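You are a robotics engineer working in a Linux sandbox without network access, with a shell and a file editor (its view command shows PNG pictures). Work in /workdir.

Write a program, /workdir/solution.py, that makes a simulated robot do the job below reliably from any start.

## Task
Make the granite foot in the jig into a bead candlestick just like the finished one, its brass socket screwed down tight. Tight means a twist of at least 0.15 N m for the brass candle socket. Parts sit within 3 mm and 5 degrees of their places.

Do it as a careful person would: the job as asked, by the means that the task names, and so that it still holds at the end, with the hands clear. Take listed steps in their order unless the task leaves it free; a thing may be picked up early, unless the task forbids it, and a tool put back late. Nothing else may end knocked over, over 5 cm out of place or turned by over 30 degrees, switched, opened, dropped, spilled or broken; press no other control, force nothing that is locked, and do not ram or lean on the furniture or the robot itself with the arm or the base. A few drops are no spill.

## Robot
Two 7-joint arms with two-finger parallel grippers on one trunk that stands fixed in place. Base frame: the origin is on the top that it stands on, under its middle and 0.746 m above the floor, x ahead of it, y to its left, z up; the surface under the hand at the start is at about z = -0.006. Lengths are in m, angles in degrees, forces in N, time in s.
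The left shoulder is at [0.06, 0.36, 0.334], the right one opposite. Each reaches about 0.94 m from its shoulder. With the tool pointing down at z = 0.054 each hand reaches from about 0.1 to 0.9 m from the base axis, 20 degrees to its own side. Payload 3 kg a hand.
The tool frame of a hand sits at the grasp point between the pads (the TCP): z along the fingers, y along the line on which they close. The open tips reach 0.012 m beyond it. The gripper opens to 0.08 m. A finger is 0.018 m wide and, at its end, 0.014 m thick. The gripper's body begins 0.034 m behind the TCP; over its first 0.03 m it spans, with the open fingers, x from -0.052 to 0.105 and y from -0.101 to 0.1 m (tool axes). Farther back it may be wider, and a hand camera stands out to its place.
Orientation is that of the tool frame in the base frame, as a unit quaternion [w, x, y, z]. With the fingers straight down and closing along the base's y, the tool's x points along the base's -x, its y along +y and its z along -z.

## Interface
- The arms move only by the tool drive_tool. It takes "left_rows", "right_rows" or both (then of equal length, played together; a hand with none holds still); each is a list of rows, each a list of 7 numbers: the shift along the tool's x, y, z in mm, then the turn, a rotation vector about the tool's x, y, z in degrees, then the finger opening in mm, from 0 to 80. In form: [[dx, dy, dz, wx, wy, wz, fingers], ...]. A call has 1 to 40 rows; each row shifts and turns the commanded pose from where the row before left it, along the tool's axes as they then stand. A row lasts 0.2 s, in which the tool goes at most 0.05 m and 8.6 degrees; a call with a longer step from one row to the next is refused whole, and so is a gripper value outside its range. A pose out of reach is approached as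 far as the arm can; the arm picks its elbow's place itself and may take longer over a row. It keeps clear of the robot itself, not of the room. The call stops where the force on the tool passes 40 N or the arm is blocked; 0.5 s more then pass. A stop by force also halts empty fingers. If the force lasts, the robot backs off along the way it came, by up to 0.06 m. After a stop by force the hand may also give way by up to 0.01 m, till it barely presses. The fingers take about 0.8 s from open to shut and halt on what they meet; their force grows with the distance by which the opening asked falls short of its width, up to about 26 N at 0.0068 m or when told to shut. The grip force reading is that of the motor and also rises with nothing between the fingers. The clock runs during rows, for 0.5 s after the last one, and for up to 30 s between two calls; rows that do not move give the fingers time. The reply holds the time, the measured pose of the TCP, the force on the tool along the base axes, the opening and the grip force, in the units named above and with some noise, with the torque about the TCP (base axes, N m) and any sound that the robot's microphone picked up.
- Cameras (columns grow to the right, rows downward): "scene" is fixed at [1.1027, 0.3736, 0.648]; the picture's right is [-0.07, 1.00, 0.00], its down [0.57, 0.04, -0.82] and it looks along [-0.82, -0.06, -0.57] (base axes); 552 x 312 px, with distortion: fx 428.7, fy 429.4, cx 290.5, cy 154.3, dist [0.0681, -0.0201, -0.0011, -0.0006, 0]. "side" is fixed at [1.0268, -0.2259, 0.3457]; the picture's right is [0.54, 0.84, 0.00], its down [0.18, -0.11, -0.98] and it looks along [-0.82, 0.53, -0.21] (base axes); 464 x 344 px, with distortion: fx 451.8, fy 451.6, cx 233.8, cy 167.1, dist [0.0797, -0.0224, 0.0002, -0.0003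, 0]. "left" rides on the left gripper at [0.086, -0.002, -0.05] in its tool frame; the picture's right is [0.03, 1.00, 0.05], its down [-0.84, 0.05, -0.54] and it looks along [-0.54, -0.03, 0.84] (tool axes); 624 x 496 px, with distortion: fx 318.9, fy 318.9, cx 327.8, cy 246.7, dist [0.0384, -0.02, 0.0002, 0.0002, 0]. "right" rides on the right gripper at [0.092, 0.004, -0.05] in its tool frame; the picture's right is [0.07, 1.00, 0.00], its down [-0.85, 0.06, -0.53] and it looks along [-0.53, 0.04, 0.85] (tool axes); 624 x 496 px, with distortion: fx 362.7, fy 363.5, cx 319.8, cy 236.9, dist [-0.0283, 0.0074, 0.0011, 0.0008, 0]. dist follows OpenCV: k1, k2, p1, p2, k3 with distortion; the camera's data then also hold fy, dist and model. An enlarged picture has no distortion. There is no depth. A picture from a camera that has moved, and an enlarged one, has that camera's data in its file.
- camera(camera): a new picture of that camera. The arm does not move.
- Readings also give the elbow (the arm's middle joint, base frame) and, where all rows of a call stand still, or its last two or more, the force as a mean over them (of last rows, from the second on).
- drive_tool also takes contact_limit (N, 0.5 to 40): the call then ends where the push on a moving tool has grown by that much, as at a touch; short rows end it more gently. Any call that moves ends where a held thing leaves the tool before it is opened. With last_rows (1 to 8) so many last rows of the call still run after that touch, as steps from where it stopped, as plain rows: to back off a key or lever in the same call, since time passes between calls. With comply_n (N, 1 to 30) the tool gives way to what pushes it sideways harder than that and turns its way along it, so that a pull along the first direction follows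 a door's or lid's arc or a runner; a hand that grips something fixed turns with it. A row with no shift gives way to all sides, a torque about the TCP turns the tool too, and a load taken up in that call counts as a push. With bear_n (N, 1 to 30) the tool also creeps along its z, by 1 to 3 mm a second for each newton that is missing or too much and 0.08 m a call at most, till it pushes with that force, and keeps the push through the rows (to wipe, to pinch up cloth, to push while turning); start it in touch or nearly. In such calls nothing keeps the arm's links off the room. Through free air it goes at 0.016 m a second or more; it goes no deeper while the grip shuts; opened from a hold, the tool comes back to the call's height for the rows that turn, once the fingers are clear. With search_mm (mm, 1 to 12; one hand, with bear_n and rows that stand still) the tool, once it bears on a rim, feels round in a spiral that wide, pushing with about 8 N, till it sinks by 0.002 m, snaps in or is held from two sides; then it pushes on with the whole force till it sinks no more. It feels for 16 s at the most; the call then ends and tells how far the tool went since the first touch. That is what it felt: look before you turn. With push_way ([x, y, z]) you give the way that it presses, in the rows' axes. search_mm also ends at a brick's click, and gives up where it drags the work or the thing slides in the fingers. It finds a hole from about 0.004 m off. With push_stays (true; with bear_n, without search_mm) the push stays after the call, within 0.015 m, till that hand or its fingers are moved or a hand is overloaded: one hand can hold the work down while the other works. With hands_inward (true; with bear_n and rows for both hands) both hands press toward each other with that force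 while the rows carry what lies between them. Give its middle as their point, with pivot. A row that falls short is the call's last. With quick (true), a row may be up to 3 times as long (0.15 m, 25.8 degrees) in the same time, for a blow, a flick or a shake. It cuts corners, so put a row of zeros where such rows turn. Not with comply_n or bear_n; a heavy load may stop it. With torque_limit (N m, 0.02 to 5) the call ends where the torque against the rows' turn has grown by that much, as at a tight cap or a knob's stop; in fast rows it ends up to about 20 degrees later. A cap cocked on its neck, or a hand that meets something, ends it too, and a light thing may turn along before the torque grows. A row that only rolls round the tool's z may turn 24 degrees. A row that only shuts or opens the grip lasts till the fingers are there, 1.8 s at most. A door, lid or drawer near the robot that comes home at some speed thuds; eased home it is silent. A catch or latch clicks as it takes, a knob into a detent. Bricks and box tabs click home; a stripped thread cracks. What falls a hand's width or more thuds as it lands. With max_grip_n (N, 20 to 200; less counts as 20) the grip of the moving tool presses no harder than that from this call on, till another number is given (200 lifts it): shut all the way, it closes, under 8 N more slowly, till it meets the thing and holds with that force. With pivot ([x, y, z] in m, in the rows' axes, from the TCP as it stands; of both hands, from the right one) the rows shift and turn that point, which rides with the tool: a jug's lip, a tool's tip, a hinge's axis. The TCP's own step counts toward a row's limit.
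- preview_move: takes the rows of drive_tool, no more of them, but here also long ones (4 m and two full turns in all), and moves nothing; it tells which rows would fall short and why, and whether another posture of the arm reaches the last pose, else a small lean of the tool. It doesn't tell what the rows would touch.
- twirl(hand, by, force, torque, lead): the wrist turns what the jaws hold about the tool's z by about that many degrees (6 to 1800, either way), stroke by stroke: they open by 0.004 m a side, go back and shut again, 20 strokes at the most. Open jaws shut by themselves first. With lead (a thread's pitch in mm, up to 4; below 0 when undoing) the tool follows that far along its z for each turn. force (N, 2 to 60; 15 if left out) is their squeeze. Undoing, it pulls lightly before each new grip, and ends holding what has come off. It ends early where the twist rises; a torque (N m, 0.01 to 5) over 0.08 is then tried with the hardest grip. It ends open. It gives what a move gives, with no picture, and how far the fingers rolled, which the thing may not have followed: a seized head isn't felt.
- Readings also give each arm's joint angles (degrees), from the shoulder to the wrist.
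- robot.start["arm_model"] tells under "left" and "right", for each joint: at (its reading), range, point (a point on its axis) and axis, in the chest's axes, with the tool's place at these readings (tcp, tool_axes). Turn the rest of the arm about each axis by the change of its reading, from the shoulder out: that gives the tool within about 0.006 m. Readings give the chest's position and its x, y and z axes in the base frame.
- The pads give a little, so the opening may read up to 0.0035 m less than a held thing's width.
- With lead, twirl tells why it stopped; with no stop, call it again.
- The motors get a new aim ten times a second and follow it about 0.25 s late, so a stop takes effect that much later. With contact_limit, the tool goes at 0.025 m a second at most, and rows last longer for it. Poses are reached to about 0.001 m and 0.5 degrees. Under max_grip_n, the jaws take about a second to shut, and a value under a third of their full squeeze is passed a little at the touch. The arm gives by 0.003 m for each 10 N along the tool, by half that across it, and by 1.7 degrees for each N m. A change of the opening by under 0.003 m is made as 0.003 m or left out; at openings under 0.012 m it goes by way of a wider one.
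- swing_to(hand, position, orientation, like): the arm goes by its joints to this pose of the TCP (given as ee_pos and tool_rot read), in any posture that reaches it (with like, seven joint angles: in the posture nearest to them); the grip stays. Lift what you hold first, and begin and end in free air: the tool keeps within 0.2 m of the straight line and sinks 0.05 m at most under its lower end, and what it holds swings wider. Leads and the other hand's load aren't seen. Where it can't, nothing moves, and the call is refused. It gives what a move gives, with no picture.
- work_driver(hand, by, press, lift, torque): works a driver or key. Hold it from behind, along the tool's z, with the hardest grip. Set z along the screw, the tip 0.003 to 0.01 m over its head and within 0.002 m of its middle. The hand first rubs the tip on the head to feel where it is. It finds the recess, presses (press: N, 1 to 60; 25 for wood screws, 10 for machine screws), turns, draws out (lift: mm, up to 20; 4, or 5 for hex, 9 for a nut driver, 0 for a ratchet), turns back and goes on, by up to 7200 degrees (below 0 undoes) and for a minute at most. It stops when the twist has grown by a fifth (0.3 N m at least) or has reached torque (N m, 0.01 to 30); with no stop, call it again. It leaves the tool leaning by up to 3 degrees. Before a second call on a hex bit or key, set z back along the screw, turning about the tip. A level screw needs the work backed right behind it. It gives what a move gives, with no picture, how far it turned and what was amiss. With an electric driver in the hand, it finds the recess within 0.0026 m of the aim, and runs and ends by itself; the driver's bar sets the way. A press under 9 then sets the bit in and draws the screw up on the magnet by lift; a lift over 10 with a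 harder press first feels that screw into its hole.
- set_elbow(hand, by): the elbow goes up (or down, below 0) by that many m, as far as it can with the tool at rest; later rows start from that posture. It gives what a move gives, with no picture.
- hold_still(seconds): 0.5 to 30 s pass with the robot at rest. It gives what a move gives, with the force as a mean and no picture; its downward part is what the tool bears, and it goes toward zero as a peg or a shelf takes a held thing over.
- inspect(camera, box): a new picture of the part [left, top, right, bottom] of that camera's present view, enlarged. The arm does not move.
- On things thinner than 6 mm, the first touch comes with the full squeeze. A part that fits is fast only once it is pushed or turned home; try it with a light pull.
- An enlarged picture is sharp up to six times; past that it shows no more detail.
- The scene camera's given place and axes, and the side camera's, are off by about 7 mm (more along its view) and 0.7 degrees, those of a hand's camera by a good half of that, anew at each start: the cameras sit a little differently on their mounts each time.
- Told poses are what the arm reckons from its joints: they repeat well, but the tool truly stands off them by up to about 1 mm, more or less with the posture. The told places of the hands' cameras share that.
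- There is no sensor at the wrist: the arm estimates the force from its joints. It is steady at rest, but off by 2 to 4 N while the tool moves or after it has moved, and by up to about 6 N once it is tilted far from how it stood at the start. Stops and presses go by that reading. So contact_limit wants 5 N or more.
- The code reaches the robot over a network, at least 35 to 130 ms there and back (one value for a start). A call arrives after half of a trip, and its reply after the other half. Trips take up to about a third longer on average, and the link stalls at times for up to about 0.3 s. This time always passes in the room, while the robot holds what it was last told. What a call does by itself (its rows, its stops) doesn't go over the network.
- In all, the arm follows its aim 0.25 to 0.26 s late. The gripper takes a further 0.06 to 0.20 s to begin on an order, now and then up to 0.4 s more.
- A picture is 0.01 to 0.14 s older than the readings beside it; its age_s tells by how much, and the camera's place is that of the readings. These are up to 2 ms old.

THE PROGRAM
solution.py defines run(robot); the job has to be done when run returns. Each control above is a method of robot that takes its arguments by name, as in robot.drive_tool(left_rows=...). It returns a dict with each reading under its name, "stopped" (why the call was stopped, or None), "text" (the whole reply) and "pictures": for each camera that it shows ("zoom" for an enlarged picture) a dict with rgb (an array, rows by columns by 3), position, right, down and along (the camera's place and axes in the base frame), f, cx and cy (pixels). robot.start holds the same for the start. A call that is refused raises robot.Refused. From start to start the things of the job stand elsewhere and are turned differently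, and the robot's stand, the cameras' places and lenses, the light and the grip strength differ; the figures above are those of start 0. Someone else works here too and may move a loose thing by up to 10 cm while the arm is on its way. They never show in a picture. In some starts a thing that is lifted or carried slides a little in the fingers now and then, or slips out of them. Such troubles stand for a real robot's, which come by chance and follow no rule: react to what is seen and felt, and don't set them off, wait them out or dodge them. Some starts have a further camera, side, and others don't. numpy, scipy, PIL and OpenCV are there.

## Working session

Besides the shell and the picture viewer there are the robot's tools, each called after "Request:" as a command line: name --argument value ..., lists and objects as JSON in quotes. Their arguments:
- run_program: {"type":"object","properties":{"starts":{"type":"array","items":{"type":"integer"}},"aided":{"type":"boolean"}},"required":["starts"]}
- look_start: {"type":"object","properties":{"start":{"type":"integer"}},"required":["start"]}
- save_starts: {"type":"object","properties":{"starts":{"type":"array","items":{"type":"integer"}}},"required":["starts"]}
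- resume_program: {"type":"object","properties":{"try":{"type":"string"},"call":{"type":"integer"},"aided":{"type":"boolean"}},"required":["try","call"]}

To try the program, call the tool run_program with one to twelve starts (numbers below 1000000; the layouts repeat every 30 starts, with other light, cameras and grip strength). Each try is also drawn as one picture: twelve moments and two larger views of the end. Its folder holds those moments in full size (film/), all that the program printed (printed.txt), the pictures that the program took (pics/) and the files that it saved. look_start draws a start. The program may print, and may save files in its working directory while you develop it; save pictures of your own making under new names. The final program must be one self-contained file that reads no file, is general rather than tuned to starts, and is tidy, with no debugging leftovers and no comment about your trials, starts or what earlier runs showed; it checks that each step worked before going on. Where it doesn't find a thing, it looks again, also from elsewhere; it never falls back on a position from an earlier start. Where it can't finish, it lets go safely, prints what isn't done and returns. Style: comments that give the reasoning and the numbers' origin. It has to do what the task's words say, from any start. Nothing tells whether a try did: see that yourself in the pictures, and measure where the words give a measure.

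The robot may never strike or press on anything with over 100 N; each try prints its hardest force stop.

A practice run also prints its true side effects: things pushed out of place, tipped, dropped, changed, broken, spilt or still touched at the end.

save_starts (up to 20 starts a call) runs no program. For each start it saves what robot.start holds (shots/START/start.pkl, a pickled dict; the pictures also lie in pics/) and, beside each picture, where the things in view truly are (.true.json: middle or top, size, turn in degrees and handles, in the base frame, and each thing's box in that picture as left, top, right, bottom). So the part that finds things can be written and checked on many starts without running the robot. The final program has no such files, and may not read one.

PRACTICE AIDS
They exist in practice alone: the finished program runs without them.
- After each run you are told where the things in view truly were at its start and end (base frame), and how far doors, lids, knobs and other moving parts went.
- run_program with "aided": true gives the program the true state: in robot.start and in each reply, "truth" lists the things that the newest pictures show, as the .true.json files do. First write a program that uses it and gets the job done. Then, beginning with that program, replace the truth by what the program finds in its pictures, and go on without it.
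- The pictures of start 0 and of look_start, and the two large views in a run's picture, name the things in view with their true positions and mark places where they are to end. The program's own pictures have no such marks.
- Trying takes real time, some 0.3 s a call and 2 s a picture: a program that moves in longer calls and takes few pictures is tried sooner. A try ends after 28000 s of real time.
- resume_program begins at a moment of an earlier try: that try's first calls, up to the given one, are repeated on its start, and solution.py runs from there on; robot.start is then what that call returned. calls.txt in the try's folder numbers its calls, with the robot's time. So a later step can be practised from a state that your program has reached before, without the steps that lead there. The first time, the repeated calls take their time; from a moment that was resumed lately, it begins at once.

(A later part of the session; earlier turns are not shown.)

```bash
cd /workdir && cat src/00_head.py src/60_job.py
```

```text
"""Build a bead candlestick like the finished sample and screw its socket down."""

import contextlib
import heapq
import itertools
from dataclasses import dataclass, replace
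from functools import cache, partial

import cv2
import numpy as np
from scipy import ndimage
from scipy.optimize import least_squares
from scipy.spatial import Delaunay
from scipy.spatial.transform import Rotation

MM = 0.001
UP = np.array([0.0, 0.0, 1.0])
HANDS = ("left", "right")


class Setback(Exception):
    """A step did not work; the message says what was seen or felt."""


class Missing(Setback):
    """A part was looked for everywhere in vain."""


class GivenUp(Exception):
    """A step has failed too often to be tried again."""


class Slipped(Exception):
    """The part in the hand has left the fingers."""


def unit(v):
    v = np.asarray(v, float)
    return v / (np.linalg.norm(v, axis=-1, keepdims=True) + 1e-12)


def apart(a, b):
    """Distance seen from above."""
    return np.linalg.norm(np.asarray(a)[..., :2] - np.asarray(b)[..., :2], axis=-1)


def at_height(point, z):
    return np.array([point[0], point[1], z], float)


def heading(yaw):
    return np.array([np.cos(np.radians(yaw)), np.sin(np.radians(yaw)), 0.0])


def turn(axis, degrees):
    """Rotation matrix about an axis."""
    return Rotation.from_rotvec(unit(axis) * np.radians(degrees)).as_matrix()


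def angle_between(a, b):
    return np.degrees(np.arccos(np.clip(unit(a) @ unit(b), -1, 1)))


def frame_about(axis):
    """Some right-handed frame whose third column is the axis."""
    axis = unit(axis)
    first = unit(np.cross([0, 1, 0] if abs(axis[2]) > 0.7 else UP, axis))
    return np.column_stack([first, np.cross(axis, first), axis])


def grid_points(*ranges):
    return np.stack(np.meshgrid(*ranges, indexing="ij"), -1).reshape(-1, len(ranges))


def tool_rotation(yaw, tilt):
    """Fingers down, turned by yaw about the vertical, then tilted about their
    closing line. A positive tilt lifts the camera; at 33 degrees it looks straight down."""
    return turn(UP, yaw) @ np.diag([-1.0, 1.0, -1.0]) @ turn([0, 1, 0], tilt)


# ---------------------------------------------------------------------------
# The job
# ---------------------------------------------------------------------------

PAD_MIDDLE = np.array([0.001, 0, 0.0045])   # in the tool frame; a part held here stays in the camera's view
GRIP_SHARE = {"blue": 0.7, "pan": 0.9, "socket": 0.7}   # height of the widest place, if not half way
TILT_RANGE = (-28, 52)  # beyond it, the camera or the hand's body is lower than the fingertips
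FLATTEST = 60           # tilt at which the tips still get down to a large bead's waist
GRIP_TILTS = (48, 40, 24, 12, 0, -12, -24)      # from about 35 on, the rod passes beside the hand's body
SQUARED = 0.2           # sine of the angle up to which the pads surely square a part that lies askew
FINGER_ROOM = 0.012     # opening beyond a part's width
HOVER = 0.065           # over a grip: clear of all loose things, with the part in the camera's view
TOPPLES = 84            # leant this far, a bead or the socket falls on its side, and the pan (from 77 on) right over
SOCKET_SINKS = 4 * MM   # over the rod's tip, before its thread bites
STEPS = 24              # at most, for one part; with no setback it takes two or three
OFFERS = 5              # to the rod at most, in one grip
PITCH = 0.8             # mm, an M5 thread
TIGHT = (0.25, 0.18)    # N m, wanted and least: over the 0.15 asked by more than the reading's error
CLUTCH_N = (23, 32)     # usual and hardest; the pads slip on the socket at about 0.013 N m for each N of grip


def width_of(held):
    return held.reach([0, 1, 0]) + held.reach([0, -1, 0])


def on_rim(body):
    """A pan that lies upside down slopes all over. Only flat tips, right on the table, can get hold of its rim."""
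    return body.name == "pan" and body.axis[2] < 0


def depth_below(rotation, balls):
    """How far balls given in the tool frame reach below the TCP."""
    return (balls[:, 3] - balls[:, :3] @ rotation[2]).max()


def as_gripped(body, position, rotation):
    """A part in the tool frame once the pads have centred it and, if they can, squared it.
    A bead that is the same both ways has its top at whichever end is handier."""
    held = body.within(position, rotation)
    axis = held.axis if abs(held.axis[1]) > SQUARED else unit(held.axis * [1, 0, 1])
    flip = held.name in SAME_BOTH_WAYS and axis @ [0.2, 0, -1] < 0
    return replace(held, middle=held.middle * [1, 0, 1], axis=-axis if flip else axis)


def tool_with(held):
    """Balls round the hand as it lets go of this part."""
    return hand_balls(width_of(held) + FINGER_ROOM)


def rotation_for(axis, goal, yaw):
    """The tool rotation with this yaw that turns an axis in its frame to goal."""
    tilt = np.degrees(np.arctan2(axis[0], -axis[2]) + np.arctan2(goal @ heading(yaw), goal[2]))
    rotation = tool_rotation(yaw, tilt)
    return Rotation.align_vectors(goal, rotation @ axis)[0].as_matrix() @ rotation


class Builder:
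    def __init__(self, robot):
        self.rig = Rig(robot)
        self.bench = Bench(self.rig)
        self.held = None        # the part in the hand, in its tool frame
        self.gripped_with = None    # the tool's rotation when it was picked up
        self.stops = 0          # how often it has stopped on the rod's tip
        self.way_up = {}        # -1 for a bead that the sample has upside down

    @property
    def hand(self):
        return self.bench.hand

    def note_setback(self, setback):
        """The next try is to come from elsewhere, if that is not much worse."""
        print(f"Setback: {setback}.")
        self.rig.unlucky = np.vstack([self.rig.unlucky, self.rig.last_goal])

    def persist(self, step, *arguments):
        """Try a step up to five times."""
        for _ in range(4):
            try:
                return step(*arguments)
            except Setback as setback:
                self.note_setback(setback)
        return step(*arguments)

    def release(self):
        self.held = None
        self.rig.fingers(self.hand, self.rig.width(self.hand) + FINGER_ROOM)

    # Picking up

    def grip_option(self, body, room, yaw, tilt, slant=0, higher=0):
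        """The way down to a part with this turn of the hand, or None if the pads would not hold it.
        A way that slants gets under the mast's bracket, and a higher grip over the jig's plate."""
        rotation = tool_rotation(yaw, tilt)
        askew = min(abs(body.axis @ rotation[:, 1]), 1)
        widest = body.at(0.5 if askew > SQUARED else GRIP_SHARE.get(body.name, 0.5))
        position = widest - rotation @ PAD_MIDDLE
        level, tips = self.bench.level_at(body.middle), np.abs(rotation[2]) @ [0.009, 0, 0.012]
        lowest = max(tips + 1.5 * MM, depth_below(rotation, room.tool) + 0.5 * MM)
        position[2] = max(position[2], level + lowest) + higher
        if position[2] - tips < max(widest[2] - 2.5 * MM, level + 2 * MM) and not (tilt and on_rim(body)):
            held = as_gripped(body, position, rotation)
            cost = 1.5 * abs(slant) + 500 * higher + 5 * askew * np.sqrt(1 - askew ** 2)
            return Option(replace(room, tool=np.vstack([tool_with(held), [*PAD_MIDDLE, 0.01]])),
                          line(position + HOVER * (UP + slant * heading(yaw)), position, rotation),
                          cost + max(tilt - TILT_RANGE[1], 0) / 2, held)

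    def tipping_options(self, body, room):
        """Ways to grip a part that stands on its head, to lean it over just above the table, and to get clear."""
        room = replace(room, table=room.table - 0.03)   # the wrist has to come lower than in a swing
        for yaw, (tilt, way) in itertools.product(range(0, 360, 15), [(0, 1), *zip(TILT_RANGE, (1, -1))]):
            if option := self.grip_option(body, room, yaw, tilt):
                position, rotation = option.poses[-1]
                held, poses = body.within(position, rotation), []
                for angle in np.linspace(0, TOPPLES, 9):
                    rotation = tool_rotation(yaw, tilt + way * angle)
                    depths = depth_below(rotation, room.tool), held.moved(0, rotation).reach(-UP)
                    poses.append((at_height(position, self.bench.level_at(position) + max(depths) + 3 * MM), rotation))
                poses.append((poses[-1][0] + HOVER * UP, rotation))
                yield replace(option, then=poses, cost=100 * (max(depths) - depths[1]), detail=False)

    def clear_grips(self, body, room):
        """The grips that leave the hand clear, each with its clearance. In a crowd their range is narrow,
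        so more are tried round the roomiest square ones and the roomiest askew ones."""
        lie = np.degrees(np.arctan2(body.axis[1], body.axis[0]))
        grips = grid_points(lie + np.arange(0, 360, 15), GRIP_TILTS, (0, -0.8, 0.8), (0, 4 * MM))
        square, askew = [], []
        for spread in (1, 0.7, 0.5, 0.3):
            for grip in grips:
                if option := self.grip_option(body, room, *grip):
                    tried = askew if option.detail.axis[1] else square
                    tried.append((option.room.hand_gap(option.poses), grip, option))
            roomiest = [heapq.nlargest(30, tried, key=lambda entry: entry[0]) for tried in (square, askew)]
            grips = np.array([grip for _, grip, _ in itertools.chain(*roomiest)] * 5).reshape(-1, 4)
            grips += spread * self.rig.rng.normal(0, [8, 8, 0.4, 2 * MM], grips.shape)
            grips[:, 1] = np.round(grips[:, 1] / 4) * 4
            grips = np.clip(grips, [-np.inf, TILT_RANGE[0], -1.2, 0], [np.inf, FLATTEST, 1.2, 8 * MM])
        return [(gap, option) for gap, _, option in square + askew if gap > 0]

    def grip_options(self, body, clutter, slack=0.0):
        """Ways to grip a lying or standing part. Each is priced with the way onto the rod that it allows;
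        one that allows none only serves to fetch the part to a better place."""
        for hand in HANDS:
            room, onward = replace(self.bench.room(hand, without=body.name, clutter=clutter), slack=slack), {}
            if self.upside_down(body):
                yield from self.tipping_options(body, room)
            for gap, option in self.clear_grips(body, room):
                held = option.detail
                key = round(np.degrees(np.arctan2(*held.axis[::2])) / 4), held.axis[1]
                if key not in onward:
                    ways = [] if held.axis[1] else self.rod_options(hand, held, 30)
                    onward[key] = next(self.rig.workable(ways, afresh=True), None)
                direct = onward[key] is not None
                cost = option.cost + (onward[key].cost if direct else 12) + 2 * max(1.5 * slack - gap, 0) / MM
                yield replace(option, cost=cost, detail=not direct)

    def pick(self, name):
        """Take a part from the table, or else tip it over. Returns whether it first has to go to a better place."""
        rig, bench = self.rig, self.bench
        body = bench.find(name)
        for _ in range(3):
            try:
                option = bench.go(self.grip_options(body, bench.clutter), f"grip the {name} part")
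            except Setback:
                # What looked like clutter may be mere shade, the part may lie far out, and the hand
                # is some mm slimmer than the balls round it. It goes down slowly, so a touch will tell.
                bench.patches.append((body.middle, 0.2))
                option = bench.go(self.grip_options(body, NO_BALLS, 4 * MM), f"grip the {name} part")
            rig.fingers(self.hand, width_of(as_gripped(body, *option.poses[-1])) + FINGER_ROOM)
            planned, (body, found) = body, bench.confirm(self.hand, body)
            if found < SEEN:
                raise Setback(f"the {name} part is no longer where it was seen")
            bench.note(body)
            if apart(body.middle, planned.middle) < 5 * MM and abs(body.axis @ planned.axis) > 0.99:
                break
        else:
            raise Setback(f"the {name} part does not keep still")
        off = at_height(body.middle - planned.middle, 0)
        (hover, _), (position, rotation) = option.poses[0], option.poses[-1]
        rig.move(self.hand, hover + off, rotation)
        if rig.feel(self.hand, position + off, rotation) > 3 * MM:
            raise Setback(f"the hand touched something on its way down to the {name} part")
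        self.shut_on(body)
        if option.then:
            bench.way_out = [option.then[-1][0]]
            rig.move(self.hand, *option.then[-2], via=option.then[:-2])
            self.release()
        bench.leave()
        return option.detail

    def shut_on(self, body):
        rig, hand = self.rig, self.hand
        (position, rotation), opening = rig.pose(hand), rig.opening[hand]
        if on_rim(body):    # the arm's give over 1.5 mm keeps the tips on the table with 5 N
            rig.feel(hand, position - 6 * MM * UP, rotation, speed=0.005)
            rig.move(hand, rig.pose(hand)[0] - 1.5 * MM * UP, rotation, speed=0.005)
        rig.fingers(hand, 0)
        held, shut = as_gripped(body, *rig.pose(hand)), rig.width(hand)
        narrowest = min(2 * held.radius, held.height) if held.axis[1] else width_of(held)   # askew, it may turn
        if not narrowest - 5 * MM < shut < width_of(held) + 2 * MM:     # the pads give by up to 3.5 mm
            rig.fingers(hand, opening)
            raise Setback(f"the fingers shut to {shut / MM:.0f} mm, which is not the {body.name} part's width")
        self.held, self.gripped_with, self.stops = held, rotation, 0

    def look_at_held(self):
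        """Parts may slide and tip between the pads, so the camera is asked how the part sits now."""
        pose = self.rig.pose(self.hand)
        body = self.held.moved(*pose)
        view = self.rig.close_up(self.hand, body.middle, max(body.radius, body.height / 2) + 0.016)
        seen, found = locate_held(view, body, body.at(GRIP_SHARE.get(body.name, 0.5)), pose[1][:, 1])
        if found < SEEN or colour_match([view], seen) < RIGHT_COLOUR / 2:
            raise Setback(f"the {body.name} part is not seen clearly in the hand")
        self.held = seen.within(*pose)

    # Putting down

    def free_spots(self):
        """The best free places to pick a part up from again, each with the share of plain grips that are easy there.
        Only places between things that have been seen on the table are surely on it."""
        bench = self.bench
        blocks = bench.blocks(self.held.name) + TRUNK_BLOCKS + BASE_PLATES
        things = np.array([block.middle for block in blocks] + bench.ever_taken)
        spots = at_height(bench.middle, bench.table) + shifts_within(0.03, 0.36)
        spots = np.vstack([spots[Delaunay(things[:, :2]).find_simplex(spots[:, :2]) >= 0], bench.ever_taken])
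        balls = np.column_stack([spots, np.zeros(len(spots))])
        gaps = np.min([block.gap(balls) - 0.4 * min(block.top, 0.2) for block in blocks]
< truncated lines 306-333 >
...each(-UP), 0)
            if short < 0.02:
                poses = line(position + (short + HOVER) * UP, position + short * UP, rotation)
                options.append(Option(room, poses, 10 * (1 - ease) + 200 * short))
        position, rotation = bench.go(options, f"put the {held.name} part down").poses[-1]
        if rig.feel(self.hand, position - MM * UP, rotation) > 0.012:
            raise Setback(f"something is in the way where the {held.name} part was to be put down")
        bench.loose[held.name] = held.moved(*rig.pose(self.hand))
        self.release()
        bench.leave()

    # Threading

    def seated(self, name):
        """A part as it will sit on the rod; the socket as it sits before it is screwed down."""
        bench = self.bench
        body = Body(name, SHAPES[name], None, self.way_up.get(name, 1) * UP, bench.scale)
        bottom = bench.post.at(0)[2] + COLLAR.height * bench.scale + sum(below.height for below in bench.stack)
        if name == "socket":
            bottom = bench.post.at(1)[2] - SOCKET_SINKS
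        body.middle = at_height(bench.post.middle, bottom + body.height / 2)
        return body

    def onto_tip(self, held, yaw):
        """The tool pose that stands the held part upright with its bore's mouth on the rod's tip."""
        axis = self.way_up.get(held.name, 1) * held.axis
        rotation = rotation_for(axis, UP, yaw)
        return self.bench.post.at(1) - rotation @ (held.middle - axis * held.height / 2), rotation

    def way_down(self, held, pose):
        """How far the part can be lowered from the tip: to its seat, or till the rod nears the hand."""
        tip = self.bench.post.at(1)
        balls = carried(pose_frames([pose]), tool_with(held))[0]
        over = balls[apart(balls, tip) < balls[:, 3] + THREAD.radius + 2.5 * MM]
        seat = self.seated(held.name)
        return min([tip[2] - seat.middle[2] + seat.height / 2, *(over[:, 2] - over[:, 3] - tip[2] - 4 * MM)])

    def rod_options(self, hand, held, yaw_step=15):
        """Ways onto the rod: two poses from which the camera sees its tip past the part, then over it and down."""
        bench = self.bench
        room = bench.room(hand, tool_with(held), held.name)
        room.blocks = [block for block in room.blocks if block.radius != THREAD.radius]     # way_down minds the rod
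        tip, seat, options = bench.post.at(1), self.seated(held.name), []
        for yaw in range(0, 360, yaw_step):
            position, rotation = self.onto_tip(held, yaw)
            depth = self.way_down(held, (position, rotation))
            tilt = np.degrees(np.arctan2(rotation[2, 0], -rotation[2, 2]))
            # Lines of sight 8 to 34 degrees off the fingers' direction are in the picture and pass the part.
            # Within 60 degrees of the vertical they also pass the pan's rim.
            sight = np.clip(tilt, 8, 34)
            if abs(tilt - sight) <= 60:
                ahead = self.rig.mounted[hand].eye + turn([0, 1, 0], -sight) @ [0, 0, 0.15]
                looks = [tip - rotation @ (ahead + [0, side * 0.025, 0]) for side in (-1, 1)]
                over = position + 0.02 * UP
                poses = [(place, rotation) for place in (*looks, at_height(looks[1], max(looks[1][2], over[2])))]
                fall = tip[2] - depth - (seat.middle[2] - seat.height / 2)
                edge_on = max(-tilt, 0) * (held.name == "pan")      # seen so, it hardly shows where its hole is
                options.append(Option(room, poses + line(over, position - depth * UP, rotation),
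                                      70 * fall + abs(tilt - 25) / 60 + edge_on / 12, yaw))
        return options

    def put_on_rod(self):
        rig, bench, hand, name = self.rig, self.bench, self.hand, self.held.name
        option = bench.go(self.rod_options(hand, self.held), f"put the {name} part on the rod")
        # The foot has play in its jig and the arm's error changes with its posture,
        # so the tip is sighted anew by the hand that is about to use it.
        thread = Body("thread", TIP, bench.post.at(1 - TIP.height / POST.height / 2), UP, bench.scale)
        views = [rig.close_up(hand, thread.middle, 0.012)]
        rig.move(hand, *option.poses[1])
        views.append(rig.close_up(hand, thread.middle, 0.012))
        shifts = shifts_within(0.4 * MM, 4 * MM, 1.6 * MM)
        thread, found = locate(views, [thread], 0.4 * MM, shifts, 8, shift=(3, 3, 1), grow=0.02)
        if found < SEEN:
            raise Setback("the rod's tip is not seen clearly")
        off = thread.at(1) - bench.post.at(1)

        self.look_at_held()
        position, rotation = self.onto_tip(self.held, option.detail)
        if angle_between(rotation[:, 2], option.poses[0][1][:, 2]) > 8:
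            raise Setback(f"the {name} part has tipped in the fingers")
        depth = self.way_down(self.held, (position, rotation))
        # One picture tells a part's distance less well than its direction. So after
        # a stop on the bore's rim, the next aims lie a little nearer and a little further.
        position += off + (0, -1.5, 1.5)[self.stops % 3] * MM * heading(option.detail)
        rig.move(hand, *option.poses[2])
        rig.move(hand, position + 0.015 * UP, rotation)
        bench.way_out.insert(0, at_height(position, thread.middle[2] + 0.07))   # over a socket on the rod
        rig.move(hand, position + 0.004 * UP, rotation, speed=0.02)
        if name == "socket":    # it sinks too little to tell a miss by, and would topple unless it is right home
            rig.feel_for_hole(hand)
        else:
            rig.feel(hand, position - (depth + MM) * UP, rotation)
        sunk = position[2] - rig.pose(hand)[0][2]
        # A stop that comes again and again is more likely an error in the part's height than a miss.
        if sunk < min(depth - (2.7 + 0.7 * self.stops) * MM, 6 * MM):
            self.stops += 1
            raise Setback(f"the {name} part stopped {sunk / MM:.1f} mm past the rod's tip")
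        self.release()
        bench.leave()
        rig.move(hand, at_height(option.poses[1][0], rig.pose(hand)[0][2]), rotation)

    def on_seat(self, name, hand=None):
        """The part as this hand sees it on its seat, or as it is seen from two sides; else None.
        A bead more or less under it would make 20 mm."""
        seat = self.seated(name)
        hands = [hand] if hand else self.bench.from_two_sides(seat.middle, 0.24)
        views = [self.rig.close_up(hand, seat.middle, seat.radius + 0.018) for hand in hands]
        body, found = locate(views, [seat], MM, shifts_within(MM, 2 * MM, 5 * MM), lean=2, grow=0.01)
        # From one side the bead below can pass for this one in all but colour; from two, the outline is enough.
        right = found > SEEN and colour_match(views, body) > RIGHT_COLOUR or found > SURE and len(views) > 1
        return body if right and np.linalg.norm(body.middle - seat.middle) < 7 * MM else None

    def add(self, name):
        """Get one part onto the rod, going on from wherever a setback leaves it."""
        bench = self.bench
        offers = 0      # how often it has been taken to the rod since it last lay on the table
        searches = 0    # how often the whole table has been searched for it in vain
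        for _ in itertools.takewhile(lambda _: searches < 2, range(STEPS)):
            try:
                bench.leave()
                if self.held is None:
                    if (offers or searches) and self.on_seat(name):
                        break
                    offers = OFFERS if self.pick(name) else 0
                elif offers == OFFERS:      # this grip will not do
                    self.put_down()
                    offers = 0
                else:
                    offers += 1
                    self.put_on_rod()
                    if self.on_seat(name, self.hand):
                        break
            except Slipped:
                print(f"The {name} part slipped out of the fingers.")
                self.held = None
                self.rig.fingers(self.hand, 0.04)
            except Setback as setback:
                self.note_setback(setback)
                searches += isinstance(setback, Missing)
        else:
            raise GivenUp(f"the {name} part could not be put on")
        bench.loose.pop(name, None)
        bench.stack.append(self.seated(name))
        self.rig.unlucky = self.rig.unlucky[:0]

    def upside_down(self, body):
        return body.name not in SAME_BOTH_WAYS and self.way_up.get(body.name, 1) * body.axis[2] < -0.95

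    # Screwing down

    def screw_options(self, grip, opening):
        """Ways to swing the hand round the rod's axis, in strokes as long as the room allows.
        Close to a shoulder the hand cannot stand upright, so there it has to lean."""
        for hand in HANDS:
            room = self.bench.room(hand, hand_balls(opening))
            for yaw, tilt, stroke in itertools.product(range(0, 360, 15), range(-60, 61, 15), (150, 105, 75, 45)):
                poses = line(grip + 0.05 * UP, grip, tool_rotation(yaw, tilt))
                poses += [(grip, tool_rotation(yaw - turned, tilt)) for turned in range(15, stroke + 1, 15)]
                yield Option(room, poses, 300 / stroke + abs(tilt) / 20, stroke)

    def roll_socket(self, grip, rotation, stroke, overdue):
        """One stroke of an upright hand. Its wrist alone turns, and stops at the twist asked for."""
        torque = float(np.interp(overdue, (0, 1), TIGHT))
        stopped = self.rig.call("twirl", hand=self.hand, by=stroke, torque=torque, lead=PITCH)
        self.rig.roll_to(self.hand, grip, rotation)
        return "torque asked" in (stopped or "")

    def swing_socket(self, grip, rotation, stroke, overdue):
        """One stroke of a leaning hand. The whole arm moves, and its friction swamps the torque reading.
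        So the pads serve as a slipping clutch, and the twist is what the reading loses when they open."""
        rig, hand = self.rig, self.hand
        opening = rig.opening[hand]
        rig.fingers(hand, 0, float(np.interp(overdue, (0, 1), CLUTCH_N)))
        try:
            rig.move(hand, grip, turn(UP, -stroke) @ rotation)
            twist = rig.twist(hand)
        finally:
            rig.fingers(hand, opening)
        twist -= rig.twist(hand)
        rig.move(hand, grip, rotation)
        return twist > min(TIGHT)

    def screw_down(self):
        rig, bench = self.rig, self.bench
        pan, socket = bench.stack[-2:]
        lowest = pan.at(0)[2] + PAN_FLOOR * bench.scale
        opening, grip = 2 * socket.radius + FINGER_ROOM, socket.at(1) - 8 * MM * UP
        option = bench.go(self.screw_options(grip, opening), "screw the socket down")
        hand, stroke, rotation = self.hand, option.detail, option.poses[0][1]
        rig.fingers(hand, opening, NO_LIMIT)
        views = [rig.close_up(hand, socket.middle, 0.03)]
        seen, found = locate(views, [socket], MM, shifts_within(MM, 4 * MM), shift=(3, 3, 0.5), lean=3, grow=0.005)
        if found < SEEN:
            raise Setback("the socket is not seen on the rod")
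        grip = at_height(seen.at(0.1), grip[2])     # a socket that leans is set upright by the grip
        rig.move(hand, grip + 0.03 * UP, rotation)
        if rig.feel(hand, grip, rotation) > 3 * MM:
            raise Setback("the fingers touched the socket on their way down")
        turn_socket = self.roll_socket if rotation[2, 2] < -0.999 else self.swing_socket
        turns, tight = 0, []
        while sum(tight[-3:]) < 2:      # one reading may mislead, so the twist has to be felt twice
            # The 4 to 6 mm of free thread take under 8 turns. Beyond that the pads must be slipping.
            overdue = (turns - 8) / 3
            if overdue > 1.5:
                raise Setback("the socket turns without getting tight")
            sunk = min(stroke / 360 * PITCH * MM, socket.at(0)[2] - lowest)
            socket.middle, grip, turns = socket.middle - sunk * UP, grip - sunk * UP, turns + stroke / 360
            tight.append(turn_socket(grip, rotation, stroke, overdue))
        bench.leave()

    def fix_socket(self):
        """Till its thread bites, the socket sits loose on the rod; after a setback it may have to be put on anew."""
        stack = self.bench.stack
        if stack[-1].name != "socket":
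            self.add("socket")
        seen = self.on_seat("socket")
        if not seen:
            stack.pop()
            raise Setback("the socket is no longer seen on the rod")
        stack[-1].middle[2] = seen.middle[2]
        self.screw_down()

    def check_whole(self, beads):
        """Read the new candlestick the way the sample was read, and see that the socket is down on the pan."""
        bench = self.bench
        pan, socket = bench.stack[-2:]
        crown = Body("crown", CROWN, pan.at(0) + CROWN.height * bench.scale / 2 * UP, UP, bench.scale)
        if [bead.name for bead in bench.read_candlestick(crown, bench.plate().top)] != [bead.name for bead in beads]:
            raise Setback("the beads do not look like the sample's")
        socket = replace(socket, middle=crown.at(1) - socket.height / 2 * UP)
        views = [self.rig.close_up(hand, crown.middle, 0.04) for hand in bench.from_two_sides(crown.middle, 0.24)]
        seen, found = locate(views, [socket], MM, shifts_within(MM, 2 * MM, 6 * MM), lean=3, grow=0.02)
        if found < SEEN or np.linalg.norm(seen.middle - socket.middle) > 3 * MM or angle_between(seen.axis, UP) > 5:
            raise Setback("the socket is not seen down on the pan")

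    def finish(self):
        """Let go safely and take both hands clear."""
        with contextlib.suppress(Setback, Slipped):
            self.bench.leave()
            if self.held:
                self.persist(self.put_down)
        for step in (self.bench.leave, *(partial(self.bench.rest, hand) for hand in HANDS)):
            with contextlib.suppress(Setback, Slipped):
                self.persist(step)


def run(robot):
    builder = Builder(robot)
    bench, persist = builder.bench, builder.persist
    undone = ["beads", "pan", "socket and its tightening", "final check"]
    try:
        bench.find_candlesticks(persist(bench.check_cameras))
        persist(bench.measure_foot)
        beads = persist(bench.read_candlestick, bench.sample, bench.table)
        builder.way_up = {bead.name: bead.axis[2] for bead in beads}
        undone[:1] = [bead.name for bead in beads]
        for name in undone[:-2]:
            builder.add(name)
            undone.pop(0)
        persist(builder.fix_socket)
        undone.pop(0)
        persist(builder.check_whole, beads)
        print("The candlestick is built and its socket is tight.")
    except Exception as trouble:    # whatever it is, the hands still have to get clear
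        print(f"Stopped because {trouble}. Not done: {', '.join(undone)}.")
    builder.finish()
```

Request:
run_program --starts '[222,223,224,225,226,227,228,229,230,231,232,233]'

```text
start 222: the program ran to its end; ended at 857 s after 424 calls; force stops 0; side effects: none; picture: runs/063_start222/film.png
truly, at the start (base frame, m): teal clay bead middle [0.341, 0.046, 0.007], turned -133.0 degrees; cream clay bead middle [0.202, 0.344, 0.004], turned 139.0 degrees; red clay bead middle [0.312, 0.238, 0.009], turned -95.0 degrees; yellow clay bead middle [0.325, 0.379, 0.005], turned 146.0 degrees; blue clay bead middle [0.252, 0.015, 0.005], turned -168.0 degrees; enamel drip pan middle [0.482, 0.29, 0.0], turned -2.0 degrees; brass candle socket middle [0.352, 0.139, 0.009], turned 47.0 degrees; finished candlestick middle [0.468, 0.04, 0.094], turned -109.0 degrees; purple clay bead middle [0.442, 0.404, 0.007], turned -100.0 degrees; green clay bead middle [0.267, 0.338, 0.009], turned -107.0 degrees; sample sign middle [0.534, 0.234, 0.012], turned -150.0 degrees
truly, at the end (base frame, m): teal clay bead middle [0.194, 0.176, 0.043], turned -96.0 degrees; cream clay bead middle [0.193, 0.176, 0.066], turned -149.0 degrees; red clay bead middle [0.193, 0.175, 0.091], turned -50.0 degrees; yellow clay bead middle [0.193, 0.175, 0.117], turned -138.0 degrees; blue clay bead middle [0.193, 0.175, 0.139], turned 134.0 degrees; enamel drip pan middle [0.193, 0.175, 0.156], turned 73.0 degrees; brass candle socket middle [0.193, 0.175, 0.172], turned -50.0 degrees
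Setback: the cream part stopped -1.3 mm past the rod's tip.
The candlestick is built and its socket is tight.

start 223: the program ran to its end; ended at 902 s after 447 calls; force stops 0; side effects: none; picture: runs/063_start223/film.png
truly, at the start (base frame, m): teal clay bead middle [0.202, 0.092, 0.011], turned -74.0 degrees; cream clay bead middle [0.128, -0.123, 0.008], turned -26.0 degrees; red clay bead middle [0.392, 0.088, 0.012], turned 13.0 degrees; yellow clay bead middle [0.082, 0.068, 0.009], turned -143.0 degrees; blue clay bead middle [0.082, 0.158, 0.009], turned -18.0 degrees; enamel drip pan middle [0.188, -0.276, 0.004], turned -72.0 degrees; brass candle socket middle [0.241, -0.138, 0.012], turned -133.0 degrees; green clay bead middle [0.338, -0.093, 0.012], turned 178.0 degrees; purple clay bead middle [0.374, -0.253, 0.011], turned -166.0 degrees; granite foot middle [0.178, -0.043, 0.081], turned 139.0 degrees
truly, at the end (base frame, m): teal clay bead middle [0.178, -0.043, 0.044], turned -83.0 degrees; cream clay bead middle [0.178, -0.043, 0.066], turned -29.0 degrees; red clay bead middle [0.178, -0.043, 0.089], turned -148.0 degrees; yellow clay bead middle [0.178, -0.043, 0.113], turned -144.0 degrees; blue clay bead middle [0.178, -0.043, 0.134], turned 16.0 degrees; enamel drip pan middle [0.178, -0.043, 0.149], turned -44.0 degrees; brass candle socket middle [0.178, -0.043, 0.165], turned 170.0 degrees
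The teal part slipped out of the fingers.
The red part slipped out of the fingers.
Setback: the red part is no longer where it was seen.
The candlestick is built and its socket is tight.

start 224: the program ran to its end; ended at 825 s after 413 calls; force stops 0; side effects: none; picture: runs/063_start224/film.png
truly, at the start (base frame, m): teal clay bead middle [0.481, -0.306, 0.005], turned -159.0 degrees; cream clay bead middle [0.238, -0.163, 0.002], turned -132.0 degrees; red clay bead middle [0.315, -0.107, 0.006], turned -154.0 degrees; yellow clay bead middle [0.239, -0.241, 0.003], turned -27.0 degrees; blue clay bead middle [0.631, -0.178, 0.003], turned 153.0 degrees; enamel drip pan middle [0.626, -0.44, -0.002], turned 97.0 degrees; brass candle socket middle [0.572, -0.345, 0.006], turned -40.0 degrees; finished candlestick middle [0.249, -0.446, 0.084], turned 145.0 degrees; sample sign middle [0.404, -0.558, 0.012], turned 163.0 degrees; green clay bead middle [0.53, -0.261, 0.006], turned 145.0 degrees; granite foot middle [0.399, -0.198, 0.076], turned 142.0 degrees; purple clay bead middle [0.668, -0.365, 0.005], turned 160.0 degrees
truly, at the end (base frame, m): teal clay bead middle [0.399, -0.198, 0.038], turned -86.0 degrees; cream clay bead middle [0.399, -0.197, 0.061], turned -158.0 degrees; red clay bead middle [0.399, -0.197, 0.084], turned -171.0 degrees; yellow clay bead middle [0.399, -0.197, 0.108], turned -31.0 degrees; blue clay bead middle [0.4, -0.198, 0.13], turned 83.0 degrees; enamel drip pan middle [0.4, -0.198, 0.145], turned 89.0 degrees; brass candle socket middle [0.399, -0.198, 0.161], turned -45.0 degrees
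Setback: the socket part is no longer where it was seen.
The candlestick is built and its socket is tight.

start 225: the program ran to its end; ended at 855 s after 454 calls; force stops 1, the hardest at 40 N; side effects: none; picture: runs/063_start225/film.png
truly, at the start (base frame, m): teal clay bead middle [0.365, 0.487, 0.009], turned -119.0 degrees; cream clay bead middle [0.093, 0.505, 0.005], turned -9.0 degrees; red clay bead middle [0.354, 0.419, 0.01], turned -65.0 degrees; yellow clay bead middle [0.416, 0.383, 0.006], turned 109.0 degrees; blue clay bead middle [0.251, 0.554, 0.006], turned -8.0 degrees; enamel drip pan middle [0.275, 0.662, 0.001], turned 17.0 degrees; brass candle socket middle [0.31, 0.325, 0.01], turned 54.0 degrees; green clay bead middle [0.176, 0.617, 0.01], turned -104.0 degrees; purple clay bead middle [0.278, 0.762, 0.009], turned -92.0 degrees; letter o block middle [0.34, -0.042, 0.014], turned 75.0 degrees; letter d block middle [0.429, -0.13, 0.007], turned -73.0 degrees
truly, at the end (base frame, m): teal clay bead middle [0.224, 0.461, 0.045], turned 151.0 degrees; cream clay bead middle [0.224, 0.461, 0.068], turned -53.0 degrees; red clay bead middle [0.224, 0.461, 0.093], turned 37.0 degrees; yellow clay bead middle [0.224, 0.461, 0.12], turned 157.0 degrees; blue clay bead middle [0.225, 0.461, 0.142], turned -81.0 degrees; enamel drip pan middle [0.225, 0.461, 0.159], turned -17.0 degrees; brass candle socket middle [0.225, 0.461, 0.176], turned -21.0 degrees
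Setback: the right hand fell short of its aim.
The candlestick is built and its socket is tight.

start 226: the program ran to its end; ended at 637 s after 296 calls; force stops 0; side effects: cs yellow is still touched; picture: runs/063_start226/film.png
truly, at the start (base frame, m): teal clay bead middle [0.407, 0.231, 0.01], turned -109.0 degrees; cream clay bead middle [0.282, -0.084, 0.007], turned -30.0 degrees; red clay bead middle [0.386, 0.183, 0.011], turned -34.0 degrees; yellow clay bead middle [0.191, 0.285, 0.008], turned -111.0 degrees; blue clay bead middle [0.162, 0.037, 0.008], turned -79.0 degrees; enamel drip pan middle [0.469, 0.158, 0.003], turned 97.0 degrees; brass candle socket middle [0.372, 0.308, 0.011], turned -44.0 degrees; sample sign middle [0.586, 0.149, 0.015], turned -171.0 degrees; finished candlestick middle [0.46, -0.058, 0.087], turned -106.0 degrees; purple clay bead middle [0.474, 0.278, 0.01], turned 166.0 degrees; green clay bead middle [0.277, 0.323, 0.011], turned -163.0 degrees; granite foot middle [0.23, 0.143, 0.082], turned -142.0 degrees
truly, at the end (base frame, m): teal clay bead middle [0.232, 0.143, 0.044], turned -165.0 degrees; cream clay bead middle [0.232, 0.143, 0.066], turned -14.0 degrees; red clay bead middle [0.232, 0.143, 0.09], turned 2.0 degrees; yellow clay bead middle [-0.093, -0.783, 0.422], turned 9.0 degrees; blue clay bead middle [0.162, 0.037, 0.008], turned -79.0 degrees; enamel drip pan middle [0.469, 0.158, 0.003], turned 97.0 degrees; brass candle socket middle [0.372, 0.308, 0.011], turned -44.0 degrees
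Setback: the yellow part stopped -0.0 mm past the rod's tip.
Setback: the yellow part stopped 0.3 mm past the rod's tip.
Setback: the yellow part stopped 1.2 mm past the rod's tip.
Setback: the yellow part has tipped in the fingers.
Setback: the yellow part stopped 1.4 mm past the rod's tip.
Setback: could not get into place to put the yellow part down: no posture is clear.
Setback: could not get into place to put the yellow part down: no posture is clear.
Setback: could not get into place to put the yellow part down: no posture is clear.
Setback: could not get into place to put the yellow part down: no posture is clear.
Setback: could not get into place to put the yellow part down: no posture is clear.
Setback: could not get into place to put the yellow part down: no posture is clear.
Setback: could not get into place to put the yellow part down: no posture is clear.
Setback: could not get into place to put the yellow part down: no posture is clear.
Setback: could not get into place to put the yellow part down: no posture is clear.
Setback: could not get into place to put the yellow part down: no posture is clear.
Setback: could not get into place to put the yellow part down: no posture is clear.
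Setback: could not get into place to put the yellow part down: no posture is clear.
Setback: could not get into place to put the yellow part down: no posture is clear.
Setback: could not get into place to put the yellow part down: no posture is clear.
Setback: could not get into place to put the yellow part down: no posture is clear.
Setback: could not get into place to put the yellow part down: no posture is clear.
Setback: could not get into place to put the yellow part down: no posture is clear.
Setback: could not get into place to put the yellow part down: no posture is clear.
Stopped because the yellow part could not be put on. Not done: yellow, blue, pan, socket and its tightening, final check.
Setback: could not get into place to put the yellow part down: no posture is clear.
Setback: could not get into place to put the yellow part down: no posture is clear.
Setback: could not get into place to put the yellow part down: no posture is clear.
Setback: could not get into place to put the yellow part down: no posture is clear.

start 227: the program ran to its end; ended at 855 s after 474 calls; force stops 0; side effects: none; picture: runs/063_start227/film.png
truly, at the start (base frame, m): teal clay bead middle [0.21, 0.302, 0.012], turned -148.0 degrees; cream clay bead middle [0.184, 0.475, 0.008], turned 117.0 degrees; red clay bead middle [0.476, 0.669, 0.013], turned 160.0 degrees; yellow clay bead middle [0.18, 0.402, 0.009], turned 9.0 degrees; blue clay bead middle [0.197, 0.548, 0.009], turned 7.0 degrees; enamel drip pan middle [0.428, 0.414, 0.004], turned -132.0 degrees; brass candle socket middle [0.35, 0.63, 0.013], turned 109.0 degrees; green clay bead middle [0.225, 0.655, 0.013], turned -46.0 degrees; purple clay bead middle [0.284, 0.797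, 0.012], turned -89.0 degrees; letter o block middle [0.352, -0.068, 0.016], turned 89.0 degrees; letter d block middle [0.428, -0.156, 0.009], turned -99.0 degrees; letter s block middle [0.34, -0.151, 0.019], turned -101.0 degrees; letter y block middle [0.278, -0.028, 0.009], turned -108.0 degrees; letter h block middle [0.27, -0.128, 0.01], turned -102.0 degrees; letter d block middle [0.352, -0.226, 0.009], turned 59.0 degrees
truly, at the end (base frame, m): teal clay bead middle [0.312, 0.494, 0.049], turned -160.0 degrees; cream clay bead middle [0.313, 0.494, 0.074], turned -107.0 degrees; red clay bead middle [0.313, 0.494, 0.1], turned 87.0 degrees; yellow clay bead middle [0.313, 0.495, 0.127], turned 51.0 degrees; blue clay bead middle [0.313, 0.495, 0.151], turned -25.0 degrees; enamel drip pan middle [0.313, 0.495, 0.168], turned -104.0 degrees; brass candle socket middle [0.312, 0.495, 0.185], turned 163.0 degrees
The candlestick is built and its socket is tight.

start 228: the program ran to its end; ended at 889 s after 438 calls; force stops 0; side effects: none; picture: runs/063_start228/film.png
truly, at the start (base frame, m): teal clay bead middle [0.172, 0.211, 0.009], turned -20.0 degrees; cream clay bead middle [0.362, 0.184, 0.006], turned 63.0 degrees; red clay bead middle [0.279, 0.113, 0.011], turned -153.0 degrees; yellow clay bead middle [0.289, -0.016, 0.007], turned 178.0 degrees; blue clay bead middle [0.108, -0.13, 0.007], turned 76.0 degrees; enamel drip pan middle [-0.092, -0.152, 0.002], turned -34.0 degrees; brass candle socket middle [0.115, -0.053, 0.01], turned -27.0 degrees; letter y block middle [0.528, 0.465, 0.009], turned 1.0 degrees; letter e block middle [0.616, 0.427, 0.009], turned 108.0 degrees; letter h block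 middle [0.585, 0.54, 0.009], turned 46.0 degrees; letter o block middle [0.473, 0.542, 0.014], turned -111.0 degrees; letter d block middle [0.672, 0.493, 0.009], turned -1.0 degrees; letter s block middle [0.526, 0.586, 0.013], turned -130.0 degrees; letter a block middle [0.638, 0.619, 0.008], turned 24.0 degrees; letter d block middle [0.475, 0.643, 0.009], turned 68.0 degrees; letter d block middle [0.556, 0.668, 0.009], turned -133.0 degrees
truly, at the end (base frame, m): teal clay bead middle [0.217, 0.035, 0.042], turned 21.0 degrees; cream clay bead middle [0.217, 0.034, 0.063], turned 122.0 degrees; red clay bead middle [0.217, 0.034, 0.086], turned -122.0 degrees; yellow clay bead middle [0.217, 0.035, 0.109], turned 157.0 degrees; blue clay bead middle [0.217, 0.034, 0.13], turned 80.0 degrees; enamel drip pan middle [0.217, 0.034, 0.145], turned -76.0 degrees; brass candle socket middle [0.217, 0.034, 0.16], turned 31.0 degrees
Setback: the red part is no longer where it was seen.
The candlestick is built and its socket is tight.

start 229: the program ran to its end; ended at 798 s after 402 calls; force stops 0; side effects: none; picture: runs/063_start229/film.png
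truly, at the start (base frame, m): teal clay bead middle [0.13, -0.202, 0.01], turned 19.0 degrees; cream clay bead middle [0.258, -0.457, 0.007], turned -118.0 degrees; red clay bead middle [0.355, -0.517, 0.011], turned 35.0 degrees; yellow clay bead middle [0.51, -0.312, 0.008], turned 32.0 degrees; blue clay bead middle [0.519, -0.118, 0.008], turned -47.0 degrees; enamel drip pan middle [0.417, -0.433, 0.002], turned 118.0 degrees; brass candle socket middle [0.286, -0.397, 0.011], turned -89.0 degrees; green clay bead middle [0.488, -0.374, 0.011], turned 91.0 degrees; granite foot middle [0.352, -0.299, 0.083], turned 133.0 degrees; sample sign middle [0.313, -0.643, 0.016], turned 120.0 degrees; finished candlestick middle [0.136, -0.522, 0.083], turned 117.0 degrees; purple clay bead middle [0.621, -0.526, 0.01], turned 142.0 degrees
truly, at the end (base frame, m): teal clay bead middle [0.353, -0.299, 0.044], turned 33.0 degrees; cream clay bead middle [0.353, -0.299, 0.067], turned -105.0 degrees; red clay bead middle [0.353, -0.299, 0.091], turned 57.0 degrees; yellow clay bead middle [0.353, -0.298, 0.116], turned 46.0 degrees; blue clay bead middle [0.353, -0.298, 0.138], turned -93.0 degrees; enamel drip pan middle [0.353, -0.298, 0.154], turned 143.0 degrees; brass candle socket middle [0.352, -0.299, 0.17], turned 49.0 degrees
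Setback: the blue part is no longer where it was seen.
The candlestick is built and its socket is tight.

start 230: the program ran to its end; ended at 844 s after 407 calls; force stops 0; side effects: none; picture: runs/063_start230/film.png
truly, at the start (base frame, m): teal clay bead middle [0.368, 0.123, 0.004], turned 103.0 degrees; cream clay bead middle [0.328, -0.12, 0.001], turned -61.0 degrees; red clay bead middle [0.201, -0.162, 0.006], turned -37.0 degrees; yellow clay bead middle [0.403, 0.057, 0.002], turned 47.0 degrees; blue clay bead middle [0.282, 0.206, 0.002], turned 173.0 degrees; enamel drip pan middle [0.428, -0.033, -0.003], turned 124.0 degrees; brass candle socket middle [0.477, -0.154, 0.006], turned -135.0 degrees; finished candlestick middle [0.561, -0.022, 0.078], turned -90.0 degrees; sample sign middle [0.55, 0.154, 0.01], turned -26.0 degrees; purple clay bead middle [0.301, 0.29, 0.004], turned -64.0 degrees; green clay bead middle [0.267, 0.14, 0.006], turned -141.0 degrees; granite foot middle [0.281, -0.013, 0.077], turned -92.0 degrees
truly, at the end (base frame, m): teal clay bead middle [0.281, -0.013, 0.039], turned 49.0 degrees; cream clay bead middle [0.281, -0.013, 0.061], turned -61.0 degrees; red clay bead middle [0.281, -0.013, 0.085], turned -30.0 degrees; yellow clay bead middle [0.281, -0.013, 0.11], turned 78.0 degrees; blue clay bead middle [0.281, -0.013, 0.131], turned -162.0 degrees; enamel drip pan middle [0.281, -0.013, 0.147], turned 84.0 degrees; brass candle socket middle [0.281, -0.013, 0.163], turned 174.0 degrees
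Setback: the fingers shut to 0 mm, which is not the yellow part's width.
The candlestick is built and its socket is tight.

start 231: the program ran to its end; ended at 866 s after 417 calls; force stops 0; side effects: none; picture: runs/063_start231/film.png
truly, at the start (base frame, m): teal clay bead middle [0.039, -0.127, 0.003], turned 18.0 degrees; cream clay bead middle [0.247, 0.195, 0.001], turned -83.0 degrees; red clay bead middle [0.342, -0.127, 0.005], turned -85.0 degrees; yellow clay bead middle [0.095, -0.093, 0.002], turned 123.0 degrees; blue clay bead middle [0.402, 0.222, 0.002], turned -2.0 degrees; enamel drip pan middle [0.361, -0.005, -0.004], turned -153.0 degrees; brass candle socket middle [0.467, 0.003, 0.005], turned -167.0 degrees; finished candlestick middle [0.535, -0.059, 0.087], turned -87.0 degrees; sample sign middle [0.506, 0.178, 0.01], turned -92.0 degrees; swift leaflet middle [0.466, 0.595, 0.125], turned 164.0 degrees
truly, at the end (base frame, m): teal clay bead middle [0.208, -0.043, 0.036], turned -21.0 degrees; cream clay bead middle [0.208, -0.043, 0.057], turned -133.0 degrees; red clay bead middle [0.208, -0.043, 0.08], turned -58.0 degrees; yellow clay bead middle [0.208, -0.043, 0.103], turned 70.0 degrees; blue clay bead middle [0.208, -0.043, 0.124], turned -33.0 degrees; enamel drip pan middle [0.208, -0.043, 0.139], turned -156.0 degrees; brass candle socket middle [0.208, -0.042, 0.154], turned -82.0 degrees
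The candlestick is built and its socket is tight.

start 232: the program ran to its end; ended at 857 s after 415 calls; force stops 0; side effects: none; picture: runs/063_start232/film.png
truly, at the start (base frame, m): teal clay bead middle [0.225, -0.312, 0.005], turned 44.0 degrees; cream clay bead middle [0.625, -0.449, 0.002], turned -138.0 degrees; red clay bead middle [0.468, -0.429, 0.007], turned -108.0 degrees; yellow clay bead middle [0.609, -0.332, 0.003], turned -2.0 degrees; blue clay bead middle [0.337, -0.096, 0.003], turned -135.0 degrees; enamel drip pan middle [0.383, -0.403, -0.002], turned 126.0 degrees; brass candle socket middle [0.264, -0.222, 0.006], turned -6.0 degrees; sample sign middle [0.357, -0.548, 0.012], turned 164.0 degrees; purple clay bead middle [0.53, -0.441, 0.005], turned 143.0 degrees; finished candlestick middle [0.231, -0.466, 0.085], turned 135.0 degrees; green clay bead middle [0.468, -0.347, 0.007], turned 147.0 degrees; granite foot middle [0.358, -0.251, 0.077], turned 138.0 degrees; swift leaflet middle [0.641, -0.857, 0.135], turned 48.0 degrees
truly, at the end (base frame, m): teal clay bead middle [0.358, -0.251, 0.039], turned 18.0 degrees; cream clay bead middle [0.357, -0.251, 0.061], turned -169.0 degrees; red clay bead middle [0.357, -0.251, 0.085], turned -20.0 degrees; yellow clay bead middle [0.357, -0.251, 0.109], turned 8.0 degrees; blue clay bead middle [0.357, -0.251, 0.13], turned -176.0 degrees; enamel drip pan middle [0.357, -0.251, 0.146], turned 151.0 degrees; brass candle socket middle [0.358, -0.251, 0.161], turned -71.0 degrees
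The candlestick is built and its socket is tight.

start 233: the program ran to its end; ended at 1028 s after 524 calls; force stops 0; side effects: none; picture: runs/063_start233/film.png
truly, at the start (base frame, m): teal clay bead middle [0.214, 0.178, 0.011], turned -159.0 degrees; cream clay bead middle [0.101, -0.146, 0.008], turned 88.0 degrees; red clay bead middle [0.404, 0.103, 0.012], turned -73.0 degrees; yellow clay bead middle [0.273, 0.215, 0.009], turned 103.0 degrees; blue clay bead middle [0.107, 0.093, 0.009], turned -158.0 degrees; enamel drip pan middle [0.252, -0.132, 0.003], turned 67.0 degrees; brass candle socket middle [0.258, 0.141, 0.012], turned -101.0 degrees; letter o block middle [0.506, 0.521, 0.008], turned 39.0 degrees; letter y block middle [0.564, 0.451, 0.009], turned 46.0 degrees; letter s block middle [0.557, 0.552, 0.012], turned -135.0 degrees; letter d block middle [0.478, 0.628, 0.008], turned 60.0 degrees; letter h block middle [0.632, 0.486, 0.009], turned 70.0 degrees
truly, at the end (base frame, m): teal clay bead middle [0.198, 0.032, 0.047], turned -155.0 degrees; cream clay bead middle [0.198, 0.033, 0.072], turned 40.0 degrees; red clay bead middle [0.198, 0.032, 0.097], turned -90.0 degrees; yellow clay bead middle [0.199, 0.032, 0.124], turned 162.0 degrees; blue clay bead middle [0.198, 0.032, 0.147], turned -117.0 degrees; enamel drip pan middle [0.198, 0.032, 0.164], turned 4.0 degrees; brass candle socket middle [0.198, 0.032, 0.181], turned 139.0 degrees
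Setback: the yellow part is no longer where it was seen.
The blue part slipped out of the fingers.
Setback: could not get into place to put the blue part on the rod: no posture is clear.
Setback: could not get into place to put the blue part on the rod: no posture is clear.
Setback: could not get into place to put the blue part on the rod: no posture is clear.
Setback: could not get into place to put the blue part on the rod: no posture is clear.
Setback: could not get into place to put the blue part on the rod: no posture is clear.
The pan part slipped out of the fingers.
The candlestick is built and its socket is tight.
```

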